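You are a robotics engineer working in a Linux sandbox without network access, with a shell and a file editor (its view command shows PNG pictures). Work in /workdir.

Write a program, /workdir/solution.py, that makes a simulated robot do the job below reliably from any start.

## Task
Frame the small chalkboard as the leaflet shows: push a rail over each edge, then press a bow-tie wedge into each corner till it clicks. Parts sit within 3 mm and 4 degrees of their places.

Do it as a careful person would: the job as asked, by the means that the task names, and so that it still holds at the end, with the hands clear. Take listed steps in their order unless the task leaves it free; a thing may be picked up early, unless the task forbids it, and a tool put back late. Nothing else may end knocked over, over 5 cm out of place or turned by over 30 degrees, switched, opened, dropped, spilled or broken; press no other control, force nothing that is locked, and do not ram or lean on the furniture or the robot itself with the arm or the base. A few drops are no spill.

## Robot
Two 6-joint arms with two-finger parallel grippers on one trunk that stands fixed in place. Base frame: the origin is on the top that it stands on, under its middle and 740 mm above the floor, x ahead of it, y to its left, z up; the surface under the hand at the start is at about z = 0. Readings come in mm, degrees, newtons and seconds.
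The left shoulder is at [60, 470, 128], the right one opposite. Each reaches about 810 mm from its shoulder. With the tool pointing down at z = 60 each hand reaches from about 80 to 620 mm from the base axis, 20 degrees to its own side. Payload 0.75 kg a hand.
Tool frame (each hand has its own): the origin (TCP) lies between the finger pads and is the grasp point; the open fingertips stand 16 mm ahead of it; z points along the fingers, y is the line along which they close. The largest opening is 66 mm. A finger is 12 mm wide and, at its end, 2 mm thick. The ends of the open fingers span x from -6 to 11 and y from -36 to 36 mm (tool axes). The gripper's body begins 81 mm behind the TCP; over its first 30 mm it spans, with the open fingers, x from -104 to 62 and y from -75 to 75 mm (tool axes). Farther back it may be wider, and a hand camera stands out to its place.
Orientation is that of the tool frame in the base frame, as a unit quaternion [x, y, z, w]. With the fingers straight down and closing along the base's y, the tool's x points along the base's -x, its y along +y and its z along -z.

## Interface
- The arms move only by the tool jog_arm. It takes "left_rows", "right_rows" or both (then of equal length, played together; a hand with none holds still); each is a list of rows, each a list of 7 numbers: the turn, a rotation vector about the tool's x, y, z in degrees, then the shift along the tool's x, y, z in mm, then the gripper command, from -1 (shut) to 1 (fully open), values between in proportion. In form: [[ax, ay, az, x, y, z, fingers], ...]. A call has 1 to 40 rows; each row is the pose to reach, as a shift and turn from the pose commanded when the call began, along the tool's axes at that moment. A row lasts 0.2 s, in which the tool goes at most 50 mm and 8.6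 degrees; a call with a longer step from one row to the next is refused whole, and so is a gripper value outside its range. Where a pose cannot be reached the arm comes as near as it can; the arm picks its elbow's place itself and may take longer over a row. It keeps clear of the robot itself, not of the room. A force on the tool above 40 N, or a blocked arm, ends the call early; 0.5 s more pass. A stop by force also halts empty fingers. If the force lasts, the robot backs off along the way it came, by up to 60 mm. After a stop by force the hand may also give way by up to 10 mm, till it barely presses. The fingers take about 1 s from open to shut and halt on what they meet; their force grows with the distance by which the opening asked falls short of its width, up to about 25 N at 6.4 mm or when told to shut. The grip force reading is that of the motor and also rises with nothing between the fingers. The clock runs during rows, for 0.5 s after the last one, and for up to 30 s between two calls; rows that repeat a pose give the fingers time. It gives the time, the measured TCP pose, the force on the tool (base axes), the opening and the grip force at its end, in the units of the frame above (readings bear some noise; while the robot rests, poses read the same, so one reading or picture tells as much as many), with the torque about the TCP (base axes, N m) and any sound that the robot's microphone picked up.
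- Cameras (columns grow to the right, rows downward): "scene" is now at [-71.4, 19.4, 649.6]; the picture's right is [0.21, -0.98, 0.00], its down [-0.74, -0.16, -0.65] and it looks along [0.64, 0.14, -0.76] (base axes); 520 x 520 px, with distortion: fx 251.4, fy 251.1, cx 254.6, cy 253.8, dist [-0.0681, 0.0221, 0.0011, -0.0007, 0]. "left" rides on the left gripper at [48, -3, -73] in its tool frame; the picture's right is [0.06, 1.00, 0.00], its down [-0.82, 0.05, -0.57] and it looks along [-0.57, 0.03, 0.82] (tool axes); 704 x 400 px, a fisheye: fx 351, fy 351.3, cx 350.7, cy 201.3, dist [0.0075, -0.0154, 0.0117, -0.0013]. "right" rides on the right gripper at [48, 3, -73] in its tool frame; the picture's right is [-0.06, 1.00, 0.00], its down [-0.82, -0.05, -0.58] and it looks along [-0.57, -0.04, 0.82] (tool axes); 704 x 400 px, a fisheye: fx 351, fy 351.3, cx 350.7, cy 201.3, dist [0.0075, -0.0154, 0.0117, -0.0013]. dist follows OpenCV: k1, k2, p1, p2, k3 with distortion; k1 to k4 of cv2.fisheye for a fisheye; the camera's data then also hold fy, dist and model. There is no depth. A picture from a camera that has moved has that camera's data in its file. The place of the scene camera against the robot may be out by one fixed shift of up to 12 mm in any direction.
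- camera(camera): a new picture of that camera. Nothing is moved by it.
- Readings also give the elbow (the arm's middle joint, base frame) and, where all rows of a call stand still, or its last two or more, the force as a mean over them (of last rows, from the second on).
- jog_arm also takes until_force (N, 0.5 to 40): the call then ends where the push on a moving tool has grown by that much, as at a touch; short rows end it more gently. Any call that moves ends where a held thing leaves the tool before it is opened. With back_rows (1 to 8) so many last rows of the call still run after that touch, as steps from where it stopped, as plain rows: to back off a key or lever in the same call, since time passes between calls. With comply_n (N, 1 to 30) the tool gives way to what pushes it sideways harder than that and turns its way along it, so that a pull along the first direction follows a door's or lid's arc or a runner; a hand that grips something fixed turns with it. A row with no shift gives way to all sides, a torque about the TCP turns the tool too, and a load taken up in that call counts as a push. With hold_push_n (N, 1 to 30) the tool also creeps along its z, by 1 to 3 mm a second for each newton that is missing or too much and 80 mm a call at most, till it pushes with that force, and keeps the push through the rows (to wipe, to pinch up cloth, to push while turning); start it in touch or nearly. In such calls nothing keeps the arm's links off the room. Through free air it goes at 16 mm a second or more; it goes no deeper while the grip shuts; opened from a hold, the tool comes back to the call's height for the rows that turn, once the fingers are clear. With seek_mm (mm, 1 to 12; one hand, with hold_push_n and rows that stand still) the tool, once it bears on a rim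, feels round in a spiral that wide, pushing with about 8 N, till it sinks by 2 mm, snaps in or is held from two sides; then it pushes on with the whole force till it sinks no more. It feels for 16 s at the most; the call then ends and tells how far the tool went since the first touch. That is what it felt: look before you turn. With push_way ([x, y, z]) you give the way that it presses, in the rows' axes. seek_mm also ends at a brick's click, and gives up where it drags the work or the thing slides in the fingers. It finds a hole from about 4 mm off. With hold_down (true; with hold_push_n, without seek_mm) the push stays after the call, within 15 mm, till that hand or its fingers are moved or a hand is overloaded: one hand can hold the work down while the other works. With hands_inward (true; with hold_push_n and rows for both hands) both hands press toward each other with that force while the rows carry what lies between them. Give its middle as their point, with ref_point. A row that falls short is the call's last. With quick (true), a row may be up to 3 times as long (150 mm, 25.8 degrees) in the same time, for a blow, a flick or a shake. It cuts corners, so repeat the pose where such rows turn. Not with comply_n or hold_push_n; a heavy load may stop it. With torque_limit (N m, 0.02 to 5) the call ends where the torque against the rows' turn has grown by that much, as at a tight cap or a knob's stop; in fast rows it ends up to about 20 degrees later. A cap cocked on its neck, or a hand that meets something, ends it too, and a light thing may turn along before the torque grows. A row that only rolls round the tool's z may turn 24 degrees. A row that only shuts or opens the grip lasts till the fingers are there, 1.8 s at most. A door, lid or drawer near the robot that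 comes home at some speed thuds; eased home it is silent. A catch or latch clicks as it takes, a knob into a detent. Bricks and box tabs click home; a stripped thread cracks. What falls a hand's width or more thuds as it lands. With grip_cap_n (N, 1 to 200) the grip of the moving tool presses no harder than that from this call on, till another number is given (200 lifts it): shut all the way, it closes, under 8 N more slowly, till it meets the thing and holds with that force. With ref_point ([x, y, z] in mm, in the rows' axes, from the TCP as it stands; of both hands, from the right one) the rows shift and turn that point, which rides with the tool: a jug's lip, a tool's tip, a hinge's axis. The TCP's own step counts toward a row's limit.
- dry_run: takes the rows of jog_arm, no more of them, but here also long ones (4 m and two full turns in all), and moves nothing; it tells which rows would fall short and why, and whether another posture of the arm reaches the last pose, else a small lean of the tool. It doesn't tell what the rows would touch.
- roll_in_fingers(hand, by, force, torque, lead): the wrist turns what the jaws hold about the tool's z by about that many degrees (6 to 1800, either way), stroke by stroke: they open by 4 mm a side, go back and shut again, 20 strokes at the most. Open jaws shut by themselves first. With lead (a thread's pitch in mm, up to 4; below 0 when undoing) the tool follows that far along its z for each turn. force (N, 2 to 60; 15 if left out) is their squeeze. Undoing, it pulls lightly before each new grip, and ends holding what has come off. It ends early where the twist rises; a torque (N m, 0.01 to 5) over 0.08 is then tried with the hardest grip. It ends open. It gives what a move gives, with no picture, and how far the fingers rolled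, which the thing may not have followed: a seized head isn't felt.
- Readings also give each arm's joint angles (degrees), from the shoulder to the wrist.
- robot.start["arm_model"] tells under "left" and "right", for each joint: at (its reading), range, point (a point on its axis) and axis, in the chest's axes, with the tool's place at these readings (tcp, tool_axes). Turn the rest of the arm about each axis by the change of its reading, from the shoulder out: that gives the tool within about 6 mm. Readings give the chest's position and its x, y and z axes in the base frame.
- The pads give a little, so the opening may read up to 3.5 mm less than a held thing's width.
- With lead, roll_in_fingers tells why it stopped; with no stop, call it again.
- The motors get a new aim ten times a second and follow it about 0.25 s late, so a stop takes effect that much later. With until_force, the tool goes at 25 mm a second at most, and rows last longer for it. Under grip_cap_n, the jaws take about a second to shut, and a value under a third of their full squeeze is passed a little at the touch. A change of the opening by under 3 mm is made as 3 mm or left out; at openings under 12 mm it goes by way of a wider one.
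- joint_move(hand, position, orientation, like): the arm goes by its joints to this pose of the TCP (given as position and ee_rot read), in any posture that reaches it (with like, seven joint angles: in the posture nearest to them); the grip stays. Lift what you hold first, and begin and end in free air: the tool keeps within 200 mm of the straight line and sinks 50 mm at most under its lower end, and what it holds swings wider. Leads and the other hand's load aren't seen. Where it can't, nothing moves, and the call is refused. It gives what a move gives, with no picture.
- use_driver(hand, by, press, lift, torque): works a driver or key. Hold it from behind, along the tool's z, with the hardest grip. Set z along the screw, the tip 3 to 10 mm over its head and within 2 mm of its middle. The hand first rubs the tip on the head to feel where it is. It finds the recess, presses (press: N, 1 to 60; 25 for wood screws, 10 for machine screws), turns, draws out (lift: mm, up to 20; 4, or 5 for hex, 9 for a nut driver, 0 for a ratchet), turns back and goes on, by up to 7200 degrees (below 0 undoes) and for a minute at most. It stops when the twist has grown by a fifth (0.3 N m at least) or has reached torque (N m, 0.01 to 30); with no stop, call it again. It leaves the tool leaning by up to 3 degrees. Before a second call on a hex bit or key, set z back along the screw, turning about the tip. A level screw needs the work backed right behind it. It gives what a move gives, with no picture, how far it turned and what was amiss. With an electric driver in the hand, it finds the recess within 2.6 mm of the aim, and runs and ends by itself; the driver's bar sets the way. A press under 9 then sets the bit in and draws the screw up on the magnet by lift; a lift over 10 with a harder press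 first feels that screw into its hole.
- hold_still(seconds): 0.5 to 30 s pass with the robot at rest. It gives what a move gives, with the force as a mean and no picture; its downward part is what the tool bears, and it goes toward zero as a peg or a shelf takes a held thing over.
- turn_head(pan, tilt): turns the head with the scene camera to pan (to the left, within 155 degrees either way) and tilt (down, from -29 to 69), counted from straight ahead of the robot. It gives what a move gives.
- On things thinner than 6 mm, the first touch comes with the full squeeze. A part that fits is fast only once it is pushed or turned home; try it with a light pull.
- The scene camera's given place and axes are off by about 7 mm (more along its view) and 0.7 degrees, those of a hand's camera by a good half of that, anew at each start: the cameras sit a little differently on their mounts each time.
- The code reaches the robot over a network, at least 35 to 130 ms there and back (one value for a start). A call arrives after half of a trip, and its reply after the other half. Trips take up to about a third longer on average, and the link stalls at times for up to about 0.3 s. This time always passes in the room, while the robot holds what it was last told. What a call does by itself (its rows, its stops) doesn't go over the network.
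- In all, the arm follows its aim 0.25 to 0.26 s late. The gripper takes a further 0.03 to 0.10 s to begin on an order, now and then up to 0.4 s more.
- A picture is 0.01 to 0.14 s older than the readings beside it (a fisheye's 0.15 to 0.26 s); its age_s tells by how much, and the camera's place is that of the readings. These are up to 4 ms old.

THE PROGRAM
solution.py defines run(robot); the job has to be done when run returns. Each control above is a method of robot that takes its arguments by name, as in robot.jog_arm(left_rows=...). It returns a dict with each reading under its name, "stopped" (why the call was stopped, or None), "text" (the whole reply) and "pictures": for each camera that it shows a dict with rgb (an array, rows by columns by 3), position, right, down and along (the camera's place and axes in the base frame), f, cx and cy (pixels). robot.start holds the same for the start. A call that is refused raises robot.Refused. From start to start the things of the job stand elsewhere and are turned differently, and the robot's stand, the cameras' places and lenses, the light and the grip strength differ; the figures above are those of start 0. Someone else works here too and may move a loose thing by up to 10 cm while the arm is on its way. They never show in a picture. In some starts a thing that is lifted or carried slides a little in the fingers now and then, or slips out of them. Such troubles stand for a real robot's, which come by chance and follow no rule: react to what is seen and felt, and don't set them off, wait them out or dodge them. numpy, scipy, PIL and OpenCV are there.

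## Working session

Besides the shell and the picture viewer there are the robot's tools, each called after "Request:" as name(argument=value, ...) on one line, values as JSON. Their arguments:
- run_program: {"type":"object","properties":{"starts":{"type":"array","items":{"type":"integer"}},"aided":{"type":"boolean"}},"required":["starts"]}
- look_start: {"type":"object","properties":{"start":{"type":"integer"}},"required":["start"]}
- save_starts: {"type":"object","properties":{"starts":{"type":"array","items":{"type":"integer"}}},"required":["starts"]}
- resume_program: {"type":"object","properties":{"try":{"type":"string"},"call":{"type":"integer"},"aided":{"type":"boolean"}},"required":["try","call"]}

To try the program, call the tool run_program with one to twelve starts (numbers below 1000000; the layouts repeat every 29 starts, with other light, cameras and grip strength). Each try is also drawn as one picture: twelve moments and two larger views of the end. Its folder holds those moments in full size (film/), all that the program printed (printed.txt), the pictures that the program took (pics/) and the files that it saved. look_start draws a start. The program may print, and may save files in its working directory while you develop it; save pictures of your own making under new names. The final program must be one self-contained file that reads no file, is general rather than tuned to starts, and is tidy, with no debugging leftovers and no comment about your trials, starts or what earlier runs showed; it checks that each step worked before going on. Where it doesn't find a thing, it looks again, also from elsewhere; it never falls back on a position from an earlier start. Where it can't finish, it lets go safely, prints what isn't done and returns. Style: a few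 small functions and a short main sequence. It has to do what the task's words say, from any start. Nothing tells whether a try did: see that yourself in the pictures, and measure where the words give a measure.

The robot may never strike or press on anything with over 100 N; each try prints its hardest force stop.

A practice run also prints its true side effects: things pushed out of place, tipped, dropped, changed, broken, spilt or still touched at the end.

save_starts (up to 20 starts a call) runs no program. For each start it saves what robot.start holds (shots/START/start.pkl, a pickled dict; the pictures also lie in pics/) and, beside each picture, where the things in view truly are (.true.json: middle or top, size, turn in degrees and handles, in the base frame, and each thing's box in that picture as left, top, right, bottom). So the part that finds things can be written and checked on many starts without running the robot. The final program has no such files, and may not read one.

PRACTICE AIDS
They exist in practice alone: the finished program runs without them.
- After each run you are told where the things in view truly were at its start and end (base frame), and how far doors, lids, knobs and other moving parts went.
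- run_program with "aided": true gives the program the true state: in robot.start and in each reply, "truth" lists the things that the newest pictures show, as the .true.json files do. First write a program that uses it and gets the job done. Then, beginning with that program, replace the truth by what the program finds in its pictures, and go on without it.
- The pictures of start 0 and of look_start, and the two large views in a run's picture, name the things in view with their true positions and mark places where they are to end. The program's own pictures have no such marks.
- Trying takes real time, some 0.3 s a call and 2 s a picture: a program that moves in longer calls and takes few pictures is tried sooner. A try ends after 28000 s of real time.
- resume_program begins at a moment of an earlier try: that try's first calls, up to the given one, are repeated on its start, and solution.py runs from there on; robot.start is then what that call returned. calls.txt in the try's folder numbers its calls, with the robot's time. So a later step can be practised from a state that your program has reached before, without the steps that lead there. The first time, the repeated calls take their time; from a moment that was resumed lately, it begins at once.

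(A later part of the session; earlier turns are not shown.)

```bash
cd /workdir && cat src/f_finding.py src/g_handling.py
```

```text
# ---------------------------------------------------------------- finding the parts

def tool_axes(yaw, lean):
    """Fingers down and leaning away from the camera's side, which faces the direction yaw."""
    return rz(yaw) @ ry(-lean) @ DOWN


def view(arm, target, yaw, lean, distance):
    """A picture of a point from some distance, or None if the arm cannot get there."""
    R = tool_axes(yaw, lean)
    p = target - R @ (distance * ry(-22) @ UP + arm.mount[0])
    if arm.effort(p, R) < 10 and arm.can_reach(p, R):
        arm.travel(p, R)
        return arm.picture()


def facing(arm, point):
    return bearing(point - arm.base)


def calibrate(arm):
    """Finds the arm's errors from its fingertips and from several views of the board."""
    world, good = arm.world, 0
    arm.open_to(66)
    if not arm.find_fingers([world.robot.start['pictures'][arm.name], arm.picture().data]):
        raise Trouble(f'the {arm.name} camera does not show the fingers')
    if arm is world.left:
        views = [(0, 0, 270), (-50, 0, 230), (-110, 0, 230), (-160, 0, 240), (-60, 15, 230), (50, -10, 230)]
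    else:
        ahead = facing(arm, world.board.pose)
        views = [(ahead, 30, 380), (ahead - 28, 25, 330), (ahead + 28, 25, 330), (ahead, 10, 300)]
    for yaw, lean, distance in views:
        picture = view(arm, on_mat(world.board.pose, 10), yaw, lean, distance)
        if picture:
            _, pose = next(search(picture, BOARD, world.board.pose, 80, cell=3))
            good += arm.measure(picture, 24, offset=(pose - world.board.pose)[:2])
    if good < 2:
        raise Trouble(f'the {arm.name} camera does not find the board')
    arm.calibrated = True


def use(arm):
    """Gets an arm ready for work, with the other one out of its way."""
    (arm.world.right if arm is arm.world.left else arm.world.left).park()
    if not arm.calibrated:
        calibrate(arm)
    return arm


def find_board(world):
    world.right.park()
    world.left.park()
    for pan, tilt in HEAD_VIEWS:
        picture = world.head.picture(pan, tilt)
        score, pose = next(search(picture, BOARD, np.array([330, 150]), 400, cell=3))
        if score > 0.55:
            world.board = Part(world, BOARD, [*pose[:2], wrap(pose[2], 90)])
            world.head.measure(picture, 4)
            world.room = Room(picture, [world.board])
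            use(world.left)
            return
    raise Trouble('the board was not found')


def pictures_of_mat(world):
    """Pictures from the head and then, for as long as more are asked for, from the hands."""
    for pan, tilt in HEAD_VIEWS:
        yield world.head.picture(pan, tilt)
    for arm, x, y in [(world.left, 350, 100), (world.left, 450, 400), (world.left, 250, 350), (world.left, 320, 600),
                      (world.left, 170, 100), (world.right, 250, -180), (world.right, 470, -170)]:
        target = np.array([x, y, 0.0])
        yield view(use(arm), target, facing(arm, target), 0, 300)


def follow_board(world, picture):
    """Notices if the board has been moved; its rails then count as loose."""
    before = world.board.pose
    score, pose = next(search(picture, BOARD, before, 130, cell=3))
    pose[2] = before[2] + wrap(pose[2] - before[2], 90)
    if score > 0.55 and misfit(world.board, pose) > 12 + 3 * len(world.rails):
        world.board.put(pose, 6)
        world.rails = {}
        world.head.measure(picture, 4)
        raise Trouble('the board has been moved')


def survey(world):
    """Finds all the loose parts anew."""
    world.right.park()
    world.left.park()
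    pictures = filter(None, pictures_of_mat(world))
    overview = next(pictures)
    follow_board(world, overview)
    earlier = world.loose()
    world.parts = [part for part in world.parts if part not in earlier]
    for picture in itertools.chain([overview], pictures):
        for shape, least in (RAIL, 0.55), (WEDGE, 0.15):
            missing = 4 - sum(part.shape is shape for part in world.parts)
            matches = search(picture, shape, np.array([330, 170]), 520, world.parts, cell=3)
            for _, pose in itertools.islice(itertools.takewhile(lambda m: m[0] > least, matches), missing):
                same = [part for part in earlier if part.shape is shape and norm((part.pose - pose)[:2]) < 8]
                if same:
                    world.parts.append(same[0])
                else:
                    Part(world, shape, pose)
        if picture is overview:
            world.room = Room(picture, world.parts)
        if len(world.parts) == 9:
            return
    raise Trouble('not all parts were found')


def look(arm, part):
    """Measures a part from close by; tells whether it lies as it was thought to."""
    world, picture, before = arm.world, arm.picture(), part.pose
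    if not arm.measure(picture, 10, part):
        spin = 12 if part.shape is RAIL else 90
        score, pose = next(search(picture, part.shape, before, 24, world.others(part),
                                  (before[2] - spin, before[2] + spin + 1), 1.5))
        for along in (0, -10, 10):
            part.put(shifted(pose, along, 0), 3)
            if score > 0 and arm.measure(picture, 10, part):
                break
        else:
            part.put(before, 3)
            world.rails = {edge: rail for edge, rail in world.rails.items() if rail is not part}
            if part.missed:
                world.stray = part
            part.missed = True
            raise Trouble('a part is not where it was')
    part.missed = False
    if part is world.stray:
        world.stray = None
    return norm((part.pose - before)[:2]) < 8 and abs(wrap(part.pose[2] - before[2])) < 12


# ---------------------------------------------------------------- handling a part

def hold_at(yaw, lean, height):
    """The tool's pose in a part's frame with the fingertips at a height."""
    M = tool_axes(yaw, lean)
    pad = UP * (height - 3 * M[2, 2] + 5 * abs(M[2, 0]))
    return pad - M @ (TIP - 3 * UP), M


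def holds(yaws, height, dislike=0):
    """Holds at several leans, and how little each is liked."""
    return [(hold_at(yaw, lean, height), dislike + 0.2 * abs(lean))
            for yaw in yaws for lean in (0, 10, -10, 20, -20, 30, -30)]


HOLDS = {RAIL: holds((0, 180), 5), WEDGE: holds((90, 270), 4.5)}
PINCHES = holds((0, 180), 4, 3) + holds((45, 135, 225, 315), 4, 6)
WIDTH = {RAIL: 36, WEDGE: 28}
OPENING = {RAIL: 43, WEDGE: 38}


def tool_pose(pose, hold, z):
    """Where the tool is when it holds a part whose underside is at height z."""
    return on_mat(pose, z) + rz(pose[2]) @ hold[0], rz(pose[2]) @ hold[1]


def hover(p, R):
    return p + 15 * UP - 35 * R[:, 2], R


class Load:
    """A part between the fingers."""

    def __init__(self, arm, part, axes, origin):
        self.arm, self.part, self.taken_at, self.origin = arm, part, arm.pose(), origin
        self.play, self.rocking = 0.8, 1.0
        p, R = arm.pose()
        self.R, self.t = R.T @ axes, R.T @ (origin - p)

    def hold(self):
        return -self.R.T @ self.t, self.R.T

    def pose(self):
        p, R = self.arm.pose()
        return np.append((p + R @ self.t)[:2], bearing((R @ self.R)[:, 0]))

    def points(self):
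        return self.part.shape.points[::12] @ self.R.T + self.t

    def slid(self, x):
        return turn(x[3:]) @ self.R, TIP + turn(x[3:]) @ (self.t - TIP) + x[:3]

    def seen(self, x=np.zeros(6)):
        (R, t), (eye, M) = self.slid(x), self.arm.camera_in_hand()
        return self.part.shape, M.T @ R, M.T @ (t - eye)

    def measure(self, picture):
        """Finds how the part sits now: square between the fingers, where it can slide downward and rock."""
        middle, gripped = self.part.shape.middle, self.R[:, abs(self.R[1]).argmax()]
        centre = (self.t + self.R @ middle) * [1, 0, 1]
        self.R = turn(np.degrees(np.cross(gripped, [0, np.sign(gripped[1]), 0]))) @ self.R
        self.t = centre - self.R @ middle
        down = -self.arm.pose()[1][2]
        leeway = block_diag(np.diag([self.play, 0.25, self.play])**2 + np.outer(down, down) / self.play,
                            np.diag([0.3, self.rocking, 0.3])**2)
        stayed, sank = (fit(picture, lambda x: [self.seen(x)], np.append(slide * down, np.zeros(3)), leeway, 16)
                        for slide in (0, 4))
        x, _, share, _ = sank if sank[2] > stayed[2] + 0.12 else stayed
        if share < 0.4:
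            raise Trouble('a part slipped in the fingers')
        self.play, self.rocking = 0.2 if share > 0.7 else 0.8, 1.0
        self.R, self.t = self.slid(x)
        if (self.points() - TIP)[:, 2].min() > -3.5:
            raise Trouble('a part has slid to the fingertips')


def strain(arm, p, R, opening, near):
    """How awkward it is to bring the opened fingers down to a pose between the parts near it."""
    cost = arm.effort(p, R)
    if cost == np.inf:
        return cost
    fingers = p + np.array([(x, sign * (opening / 2 + y), z) for x in (-4, 12) for sign in (-1, 1)
                            for y, z in ((2, 17), (5, 10), (10, 0))]) @ R.T
    return max(cost, arm.effort(*hover(p, R))) + sum(4 * max(0, 3 - other.distance(fingers).min()) for other in near)


def strain_at(arm, part, pose, hold, z):
    near = [other for other in arm.world.loose() if other is not part and other.distance(on_mat(pose)) < 50]
    return strain(arm, *tool_pose(pose, hold, z), OPENING[part.shape], near)


def picks(arms, part, choice):
    """(cost, arm, hold) of each way to pick a part up, best first. Holds like one that has failed cost more."""
    options = [(dislike + strain_at(arm, part, part.pose, hold, 0)
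                + 15 * sum(norm(rotvec(hold[1] @ axes.T)) < 25 for axes in part.tried), arm, hold)
               for arm in arms for hold, dislike in choice]
    return sorted((option for option in options if option[0] < 150), key=lambda option: option[0])


def ways(starts, part, goals, z):
    """(cost, arm, hold, goal) of each way to take a part from one of those picks to a goal at height z."""
    return [(cost + strain_at(arm, part, goal, hold, z), arm, hold, goal)
            for cost, arm, hold in starts for goal in goals]


def free_spots(world, part):
    """Poses on the mat, clear of the frame and of all else: first those before the left arm, or between the two."""
    places = grid_around((230, 20), 480, 32).reshape(-1, 2)
    wanted = (280, 380) if part.pose[1] > 330 else (210, 0)
    for place in sorted(places[places[:, 0] > 100], key=lambda place: norm(place - wanted)):
        for yaw in range(0, 360, 45 if part.shape is RAIL else 30):
            pose = np.append(place, yaw)
            points = part.points(pose)[::6] * [1, 1, 0] + 8 * UP
            if (not covered(points, BOARD, world.board.pose, 72).any() and world.room.clearance(points).min() > 30
                    and all(other.distance(points).min() > 25 for other in world.others(part))):
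                yield pose


def detours(world, part, goals, z):
    """Ways to a free spot from which the left hand can take a part on to the goals."""
    left, choice, found = world.left, HOLDS[part.shape], []
    starts = picks([left, world.right], part, choice + PINCHES * (part.shape is WEDGE))[:24]
    later = [dislike + min([strain_at(left, part, goal, hold, z) for goal in goals] or [0]) for hold, dislike in choice]
    for spot in itertools.islice(free_spots(world, part), 150 * bool(starts)):
        onward = min(cost + strain_at(left, part, spot, hold, 0) for cost, (hold, _) in zip(later, choice))
        if onward < min(later) + 8:
            found += [(cost + onward + 12, *way) for cost, *way in ways(starts, part, [spot], 0)]
        if found and min(way[0] for way in found) < starts[0][0] + min(later) + 14:
            break
    return found


def easiest(options, part, z, limit):
    """The arm, hold and goal of the cheapest way that keeps the robot clear of itself, or None."""
    refused = []
    for cost, arm, hold, goal in sorted(options, key=lambda way: way[0]):
        if cost < limit and (arm, id(hold)) not in refused:
            if not use(arm).can_reach(*tool_pose(part.pose, hold, 0)):
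                refused.append((arm, id(hold)))
            elif arm.can_reach(*tool_pose(goal, hold, z)):
                return arm, hold, goal


def best_hold(arm, shape, pose, offset):
    """The least awkward hold, moved by an offset, on a part that stays where it is."""
    options = [((t + offset, M), dislike) for (t, M), dislike in HOLDS[shape]]
    for hold, _ in sorted(options, key=lambda o: strain(arm, *tool_pose(pose, o[0], 0), 0, []) + o[1]):
        if arm.effort(*tool_pose(pose, hold, 0)) < 150 and arm.can_reach(*tool_pose(pose, hold, 0)):
            return hold
    raise Trouble('the frame is out of reach')


def go_over(arm, part, hold, wider=0):
    """Brings the open hand over a part; tells whether that lies as it was thought to."""
    use(arm).travel(*hover(*tool_pose(part.pose, hold, 0)))
    arm.open_to(OPENING[part.shape] + wider)
    return look(arm, part)


def clasp(arm, width, slack=3):
    arm.open_to(0)
    if abs(arm.width - width + 1) > slack:
        raise Trouble('the fingers missed a part')


def grasp(arm, p, R, width, slack=3):
    arm.reach(p + 20 * UP, R, within=1.8)
    for _ in range(3):
        arm.move((p, R), step=5, until_force=18)
        if arm.reply['stopped'] or arm.pose()[0][2] < p[2] + 1.5:
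            break
    if norm(arm.pose()[0] - p) > 4:
        raise Trouble('the fingers met something beside a part')
    arm.ease()
    clasp(arm, width, slack)


def take(arm, part, axes, origin):
    """Lifts the part that the fingers have closed on. It counts as astray till it is seen to lie well again."""
    arm.load, arm.world.stray = Load(arm, part, axes, origin), part
    arm.world.parts = arm.world.others(part)
    lift(arm)


def lift(arm):
    p, R = arm.pose()
    arm.move((p + 15 * UP, R), hover(p, R), step=10)


def carry(arm, goal, z):
    """Brings what the hand holds over a goal and sees how it sits in the fingers."""
    arm.travel(*hover(*tool_pose(goal, arm.load.hold(), z)))
    picture = arm.picture()
    arm.load.measure(picture)
    return picture


def release(arm, z=0.0):
    """Opens the fingers and takes the hand up."""
    part = arm.load.part
    part.put(arm.load.pose(), 1.5)
    arm.open_to(arm.width + 6)
    part.z, arm.load = z, None
    arm.world.allow_shift(0.7)
    lift(arm)


def set_down(arm, p, R):
    arm.reach(p + 27 * UP, R, within=2)
    arm.move((p - UP, R), step=5, until_force=18)
    if arm.pose()[0][2] > p[2] + 8:
        raise Trouble('something is in the way of a part')
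    release(arm)


def fetch(world, part, goals, z, arms):
    """Picks a part up for one of the goals, first moving it to a free spot if need be.

    Gives the arm and the goal. Without goals the part is only moved out of the way."""
    for _ in range(8):
        direct = ways(picks(arms, part, HOLDS[part.shape]), part, goals, z)
        way = easiest(direct, part, z, 14) or easiest(direct + detours(world, part, goals, z), part, z, 150)
        if not way:
            raise Trouble('a part is out of reach')
        arm, hold, goal = way
        # A wedge may turn between fingers that do not take it by its ends.
        pinched = any(hold is pinch for pinch, _ in PINCHES)
        if not go_over(arm, part, hold, 6 * pinched):
            continue
        part.tried.append(hold[1])
        grasp(arm, *tool_pose(part.pose, hold, 0), *((23, 13) if pinched else (WIDTH[part.shape], 3)))
        part.tried = []
        take(arm, part, rz(part.pose[2]), on_mat(part.pose))
        if not pinched:
            arm.load.measure(arm.picture())
        if any(goal is final for final in goals):
            return arm, goal
        if pinched:
            arm.travel(*hover(*tool_pose(goal, hold, 0)))
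        else:
            carry(arm, goal, 0)
        set_down(arm, *tool_pose(goal, arm.load.hold(), 0))
        look(arm, part)
        if not goals:
            return None
    raise Trouble('a part could not be picked up')
```

```bash
cd /workdir && cat src/h_fallen.py src/i_job.py src/j_main.py
```

```text
# ---------------------------------------------------------------- parts that have fallen

def cover(shape, R, t, grid, views):
    """How much of its own colour, less all else, a shape with its middle at t covers in some views of the mat."""
    corners, cell, total = (shape.pieces - shape.middle) @ R.T + t, grid[0, 1, 0] - grid[0, 0, 0], 0
    for eye, colour in views:
        shadows = (eye + (corners - eye) * eye[2] / (eye[2] - corners[..., 2:]))[..., :2]
        mask = np.zeros(colour.shape, np.uint8)
        for shadow in np.int32((shadows - grid[0, 0]) * 16 / cell):
            cv2.fillConvexPoly(mask, cv2.convexHull(shadow), 1, shift=4)
        total += cv2.mean(colour, mask)[0] * cv2.countNonZero(mask) * cell**2
    return total / len(views)


def first_guesses(shape, pictures, centre):
    """Axes and middles of a shape lying on each of its faces where its colour shows near centre."""
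    if shape is RAIL:
        _, pose = max((next(search(picture, RAIL, centre, 140)) for picture in pictures), key=lambda match: match[0])
        return [(rz(pose[2] + yaw) @ rx(roll), on_mat(pose, 14)) for yaw in (0, 180) for roll in (0, 90, -90)]
    grid = grid_around(centre, 110, 2)
    blobs = {z: np.mean([cv2.blur(np.nan_to_num(picture.from_above(shape.material, grid, z)), (7, 7))
                         for picture in pictures], 0) for z in (8, 16, 24, 32)}
    z = max(blobs, key=lambda z: blobs[z].max())
    t = on_mat(grid.reshape(-1, 2)[blobs[z].argmax()], z)
    return [(rz(yaw) @ rest, t) for rest in (np.eye(3), rx(90), ry(90)) for yaw in range(0, 180, 30)]


def match_freely(shape, pictures, centre):
    """The axes and middle of a shape that may lie any way up near centre, or None."""
    size, rng = norm(shape.pieces).max(), np.random.default_rng(0)
    guesses = [(0, R, t) for R, t in first_guesses(shape, pictures, centre)]
    grid = grid_around(guesses[0][2], size + 45, 0.4 + size / 200)
    views = [(picture.p, np.nan_to_num(picture.from_above(shape.material, grid, 0) - 0.5)) for picture in pictures]
    for keep, steps, spread in (6, 120, 1), (3, 300, 0.5), (1, 600, 0.2):
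        for k, (best, R, t) in enumerate(guesses):
            for _ in range(steps):
                step = spread * rng.standard_cauchy(6).clip(-6, 6) * (rng.random(6) < 0.4)
                guess = R @ turn(step[:3] * [6, 100 / size, 100 / size]), t + R @ (1.5 * step[3:])
                score = cover(shape, *guess, grid, views)
                if score > best and guess[1][2] < 45:
                    best, (R, t) = score, guess
            guesses[k] = best, R, t
        guesses = sorted(guesses, key=lambda guess: -guess[0])[:keep]
    score, R, t = guesses[0]
    return (R, t) if score > 0.2 * cv2.contourArea(np.float32(shape.footprint)) else None


def stud_seen(picture, R, t):
    """Whether the top of a wedge with these axes and this middle bears the brass stud."""
    spot = t + 7 * R[:, 2] + np.dstack([grid_around((0, 0), 3, 0.5), np.zeros((13, 13))]) @ picture.R.T
    return np.nan_to_num(sample(picture.maps['wood'], picture.pixels((spot - picture.p) @ picture.R))).mean() > 0.05


def pockets_seen(picture, R, t):
    """Whether the top of a rail with these axes and this middle has the pockets."""
    def placed(x):
        M = R @ turn(x[3:])
        return [(RAIL, picture.R.T @ M, picture.R.T @ (t + x[:3] - M @ RAIL.middle - picture.p))]

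    return fit(picture, placed, np.zeros(6), np.diag([4, 4, 4, 15, 2, 2])**2, 16)[3] > 0.38


def right_way_up(shape, pictures, R, t):
    """A part has the same outline when it is turned over; the marks on its top tell which way it lies."""
    def votes(M):
        marked = pockets_seen if shape is RAIL else stud_seen
        return sum(2 * marked(picture, M, t) - 1 for picture in pictures
                   if M[:, 2] @ (picture.p - t) > 0.3 * norm(picture.p - t))

    return max(R, R @ ry(180), key=lambda M: (votes(M), M[2, 2]))


def locate(arm, part):
    """Looks from three sides for a part that has fallen near its last place; gives its axes and origin, or None."""
    world, target, pictures = arm.world, on_mat(part.pose, 15), []
    arm.open_to(66)
    for lean, side in itertools.product((8, 28), (0, 100, -100, 50, -50, 150, -150)):
        picture = view(arm, target, facing(arm, target) + side, lean, 210 if part.shape is WEDGE else 280)
        if picture:
            arm.measure(picture, 16)
            picture.p, picture.R = arm.camera()
            for other in world.parts:
                if other.shape is part.shape:
                    picture.hide((other.points() - picture.p) @ picture.R, 2)
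            pictures.append(picture)
        if len(pictures) == 3:
            break
    found = len(pictures) > 1 and match_freely(part.shape, pictures, target)
    if found:
        R = right_way_up(part.shape, pictures, *found)
        return R, found[1] - R @ part.shape.middle


def grips(shape, R, origin):
    """Tool poses and widths for taking a part by its middle, however it lies."""
    widths = {1: 36, 2: 22} if shape is RAIL else {0: 28, 1: 13}
    for (axis, width), sign, lean in itertools.product(widths.items(), (1, -1), (0, 16, -16, 32, -32)):
        across = sign * R[:, axis]
        if abs(across[2]) < 0.65:
            M = rz(bearing(across) - 90) @ rx(np.degrees(np.arcsin(across[2]))) @ tool_axes(0, lean)
            yield origin + R @ shape.middle - M @ (TIP - 2.5 * UP), M, width


def puts(arm, part, t, M, spots):
    """The best few (cost, tool pose) for laying a part down that is held at (t, M) in its own frame."""
    tilts = [about(angle) for about in (rx, ry) for angle in range(-180, 180, 5)]
    tilt = max(tilts, key=lambda tilt: ((tilt @ M)[2, 2] < -0.82, tilt[2, 2]))
    hold = tilt @ t - (part.shape.points @ tilt.T)[:, 2].min() * UP, tilt @ M
    left_over, options = np.degrees(np.arccos(tilt[2, 2])), []
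    for spot in spots:
        put = tool_pose(spot, hold, 0)
        radial = abs(np.sin(np.radians(bearing(put[1][:, 1]) - facing(arm, spot))))
        options.append((arm.effort(*put) + 0.5 * left_over + 5 * radial * (left_over > 45), put))
    return sorted(options, key=lambda option: option[0])[:3]


def lay_flat(arm, part, axes, origin):
    """Takes a part that lies askew to a free spot, and rights it as far as the wrist can."""
    spots = list(itertools.islice(free_spots(arm.world, part), 48))
    options = [(cost + strain(arm, p, R, width + 9, arm.world.parts) + 3 * (width < 20), p, R, width, put)
               for p, R, width in grips(part.shape, axes, origin)
               for cost, put in puts(arm, part, axes.T @ (p - origin), axes.T @ R, spots)]
    for cost, p, R, width, put in sorted(options, key=lambda option: option[0]):
        if cost < 150 and arm.can_reach(p, R) and arm.can_reach(*put):
            arm.travel(*hover(p, R))
            arm.open_to(width + 11)
            grasp(arm, p, R, width)
            take(arm, part, axes, origin)
            arm.travel(*hover(*put))
            return set_down(arm, *put)
    raise Trouble('a fallen part is out of reach')


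def recover(world):
    """Finds the part that is astray and lays it flat on the mat, unless it sits in a socket."""
    part = world.stray
    world.wedges = {corner: wedge for corner, wedge in world.wedges.items() if wedge is not part}
    for _ in range(6):
        world.parts, part.z = world.others(part), 0.0
        world.allow_shift(2)
        for arm in [world.left, world.right][::1 if part.pose[1] > -30 else -1]:
            found = locate(use(arm), part)
            if found:
                break
        else:
            world.stray = None
            return
        axes, origin = found
        pose = np.append((origin + axes @ part.shape.middle)[:2], bearing(axes[:, 0]))
        sockets = [c for c in world.rails if len(world.rails) == 4 and norm((pose - world.socket(c))[:2]) < 3.5]
        # A part with nothing to lean on cannot lie at a slant.
        alone = all(other.distance(part.points(pose)).min() > 5 for other in world.parts)
        flat = axes[2, 2] > 0.8 if alone else axes[2, 2] > 0.975 and origin[2] < (RAIL_TOP - 2 if sockets else 3.5)
        if flat and (sockets or not part.missed):
            part.put(pose, 3)
            part.z, world.stray = SOCKET_FLOOR * bool(sockets), None
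            world.wedges.update({corner: part for corner in sockets})
            return
        lay_flat(arm, part, axes, origin)
        part.missed = False
    raise Trouble('a fallen part could not be laid flat')


# ---------------------------------------------------------------- the job

EDGES = (270, 0, 90, 180)
HEAD_VIEWS = [(0, 55), (25, 55), (-25, 55), (0, 42)]
STANDOFF = 14
OVER_BOARD = 7.5
RAIL_TOP, SOCKET_FLOOR, WEDGE_TOP, CHAMFER = 22, 13, 27, 1.4


def steer(world, rail, along, goal):
    """Grips a rail above the board's level, that far from its middle, and slides it to the pose goal()."""
    arm = use(world.left)
    hold = best_hold(arm, RAIL, rail.pose, [along, 0, OVER_BOARD])
    rail.put(rail.pose, 1.5)
    go_over(arm, rail, hold)
    grasp(arm, *tool_pose(rail.pose, hold, 0), WIDTH[RAIL])
    load, beyond = Load(arm, rail, rz(rail.pose[2]), on_mat(rail.pose)), [-2, 1, 4]
    for _ in range(6):
        world.allow_shift(0.4)
        rail.put(load.pose(), 0.7)
        seen = arm.measure(arm.picture(), 6, rail)
        load = Load(arm, rail, rz(rail.pose[2]), on_mat(rail.pose))
        if not seen or misfit(rail, goal()) < 0.7:
            break
        if misfit(rail, goal()) < 4.5:
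            arm.nudge(load.t, wrap(goal() - rail.pose))
        elif beyond:
            arm.move(tool_pose(shifted(goal(), 0, beyond.pop(0)), load.hold(), -0.5), step=2, until_force=20)
            # Gripping anew takes the arm's weight off the rail.
            arm.ease()
            arm.open_to(OPENING[RAIL])
            clasp(arm, WIDTH[RAIL])
    rail.put(load.pose(), 0.7)
    world.allow_shift(0.5)
    arm.ease()
    arm.open_to(OPENING[RAIL])
    lift(arm)
    look(arm, rail)


def lay_rail(world, edge):
    """Lays a rail before an edge of the board, unless one is there already."""
    survey(world)
    place = world.home(edge, STANDOFF)
    for rail in world.loose(RAIL):
        if misfit(rail, world.home(edge, STANDOFF / 2)) < STANDOFF:
            return rail
    in_the_way = [part for part in world.loose() if covered(part.points(), RAIL, place, 18).any()]
    rail = min(world.loose(RAIL), key=lambda part: (part not in in_the_way, part.pose[1]))
    for part in in_the_way:
        if part is not rail:
            fetch(world, part, [], 0, [])
    arm, _ = fetch(world, rail, [place], 0, [world.left, world.right])
    world.allow_shift(1)
    arm.measure(carry(arm, place, 0), 10)
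    set_down(arm, *tool_pose(world.home(edge, STANDOFF), arm.load.hold(), 0))
    look(arm, rail)
    return rail


def fit_rail(world, edge):
    if edge not in world.rails:
        world.rails[edge] = lay_rail(world, edge)
    steer(world, world.rails[edge], 0, lambda: world.home(edge))
    if misfit(world.rails[edge], world.home(edge)) > 3:
        raise Trouble('a rail did not go over its edge')


def trued(world, corner):
    """The poses in which the two rails of a corner would meet. A rail that has a wedge can only pivot."""
    nominal = shifted(world.home(corner), 90, 2)
    offs = np.array([relative(pocket, nominal)[:2] for pocket in world.pockets(corner)])
    wedged = [(corner + side) % 360 in world.wedges for side in (-90, 90)]
    target = [offs[k, k] if wedged[k] else min(offs[:, k], key=abs) for k in (0, 1)]
    (_, y), (x, _) = target - offs
    one, other = world.meeting(corner)
    moved = rz(nominal[2]) @ [*target, 0]
    return (shifted(one.pose, 0, y / 2, np.degrees(y / 180)) if wedged[0] else world.home(corner) + moved,
            shifted(other.pose, 0, -x / 2, np.degrees(x / 180)) if wedged[1] else world.home(corner + 90) + moved)


def mismatch(world, corner):
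    """How badly the two halves of a socket fit each other; a wedge goes in easily up to 1."""
    gap, step, _ = relative(*world.pockets(corner))
    return max(abs(gap) / 1.8, abs(step) / 0.95)


def close_corner(world, corner):
    """Looks at a socket from close by, and moves its rails till the halves meet."""
    arm, rails = use(world.left), world.meeting(corner)
    for _ in range(4):
        socket = world.socket(corner)
        arm.travel(*hover(*tool_pose(socket, best_hold(arm, WEDGE, socket, RAIL_TOP * UP), 0)))
        arm.open_to(OPENING[WEDGE])
        seen = arm.measure_socket(arm.picture(), corner)
        world.centre_board()
        if seen and mismatch(world, corner) < 1:
            return
        if seen:
            k = np.argmax([misfit(rail, goal) for rail, goal in zip(rails, trued(world, corner))])
            steer(world, rails[k], -58 if k else 58, lambda: trued(world, corner)[k])
        else:
            for rail in rails:
                go_over(arm, rail, best_hold(arm, RAIL, rail.pose, OVER_BOARD * UP))


def sink(arm, point, target):
    """Lowers a point of the hand gently through a target in a socket; tells how far below that it got."""
    def below():
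        return target[2] - arm.place(point)[2]

    stirs = 4
    arm.line_up(point, target, 0.35)
    for _ in arm.bow(0.2, 34):
        if below() < -6.5:
            arm.line_up(point, target, 0.45)
        if stirs and arm.force[2] > 5 and -2.5 < below() < 2.5:
            arm.stir()
            stirs -= 1
        if below() > 4 or arm.force[2] > (10 if stirs and below() < 2.5 else 5):
            break
    arm.poise()
    return below()


def insert(arm, corner, goal):
    """Sets the wedge in the hand into a socket. Where it stops on the rim, it aims anew by the rim's height."""
    world, load = arm.world, arm.load
    for aside in 0, 0, 0.7, -0.7, 0:
        if not arm.measure_socket(carry(arm, goal, RAIL_TOP), corner) or mismatch(world, corner) > 2:
            raise Trouble('the rails do not meet in a corner')
        socket, lower = world.socket(corner), world.rim_depths.get(corner, 0)
        goal = shifted(socket, 0, aside, 180 * (abs(wrap(goal[2] - socket[2])) > 90))
        # The camera looks at a slant, so a socket that lies lower than it seems is also farther off.
        sight = arm.place(load.t) - arm.camera()[0]
        goal[:2] += lower * sight[:2] / norm(sight)
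        arm.reach(*tool_pose(goal, load.hold(), RAIL_TOP + 10), within=3)
        depth = sink(arm, load.t, on_mat(goal, RAIL_TOP - CHAMFER))
        world.rim_depths[corner] = np.clip(depth + 0.3, -2, 2)
        if depth > np.clip(lower + 2.3, 1, 3.2):
            return release(arm, SOCKET_FLOOR)
        load.rocking = 4
        lift(arm)
    raise Trouble('a wedge does not go into its socket')


def press(world, corner):
    """Presses a wedge down with a fingertip on each half, harder and harder; tells whether it has clicked."""
    arm, wedge = use(world.left), world.wedges[corner]
    hold = best_hold(arm, WEDGE, wedge.pose, wedge.z * UP)
    go_over(arm, wedge, hold)
    socket, R = world.socket(corner), tool_pose(wedge.pose, hold, 0)[1]
    # Under load the fingertips creep away from the shoulder.
    top = on_mat(socket, WEDGE_TOP) - 0.7 * rz(facing(arm, socket))[:, 0]
    lowest = TIP - [np.clip(30 * R[2, 0], -5, 5), 0, 0]
    arm.open_to(13)
    arm.reach(top + 9 * UP - R @ lowest, R, within=3)
    arm.line_up(lowest, top, 0.8)
    for _ in arm.bow(0.3, 40):
        proud = arm.place(lowest)[2] - WEDGE_TOP
        if 8 < arm.force[2] < 20 and proud > 0.7:
            arm.stir()
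        if world.clicks >= len(world.wedges) or arm.force[2] > 20 and proud > 3:
            break
    arm.ease()
    lift(arm)
    world.allow_shift(1)
    wedge.put(wedge.pose, 1)
    return world.clicks >= len(world.wedges)


def fit_wedge(world, corner):
    for edge in EDGES:
        wedged = edge in world.wedges or (edge - 90) % 360 in world.wedges
        if edge not in world.rails or not wedged and misfit(world.rails[edge], world.home(edge)) > 7:
            fit_rail(world, edge)
    if corner not in world.wedges:
        close_corner(world, corner)
        survey(world)
        socket = world.socket(corner)
        wedge = min(world.loose(WEDGE), key=lambda part: norm(part.pose[:2] - [330, 330]))
        arm, goal = fetch(world, wedge, [socket, socket + [0, 0, 180]], RAIL_TOP - 6, [world.left])
        insert(arm, corner, goal)
        world.wedges[corner] = wedge
    if not (press(world, corner) or press(world, corner)):
        world.stray = world.wedges[corner]
        raise Trouble('a wedge did not click')


def let_go(arm):
    """Puts back what the hand still holds and takes the hand away."""
    if arm.load:
        with contextlib.suppress(Trouble):
            if arm.holding:
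                lift(arm)
                p, R = arm.load.taken_at
                p = p + (arm.load.origin - R @ arm.load.t - p) * UP
                arm.travel(*hover(p, R))
                set_down(arm, p, R)
    if arm.load:
        arm.load.part.put(arm.load.pose(), 5)
        arm.load = None
    if arm.width < 40:
        arm.open_to(arm.width + 5)
    arm.park()


def attempt(world, step, *arguments):
    """Does a step; after trouble it lets go, finds what went astray and begins the step again."""
    for tries_left in range(7, -1, -1):
        try:
            if world.stray:
                recover(world)
            return step(world, *arguments)
        except (Trouble, world.robot.Refused):
            let_go(world.right)
            let_go(world.left)
            if not tries_left:
                raise


def run(robot):
    world = World(robot)
    steps = [('find the board', find_board)]
    steps += [(f'push on rail {k + 1}', fit_rail, edge) for k, edge in enumerate(EDGES)]
    steps += [(f'press in wedge {k + 1}', fit_wedge, corner) for k, corner in enumerate(EDGES)]
    try:
        while steps:
            attempt(world, *steps[0][1:])
            steps.pop(0)
        world.left.park()
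        print('The chalkboard is framed.')
    except (Trouble, robot.Refused) as trouble:
        print(f'Gave up: {trouble}. Not done: ' + ', '.join(step[0] for step in steps))
```

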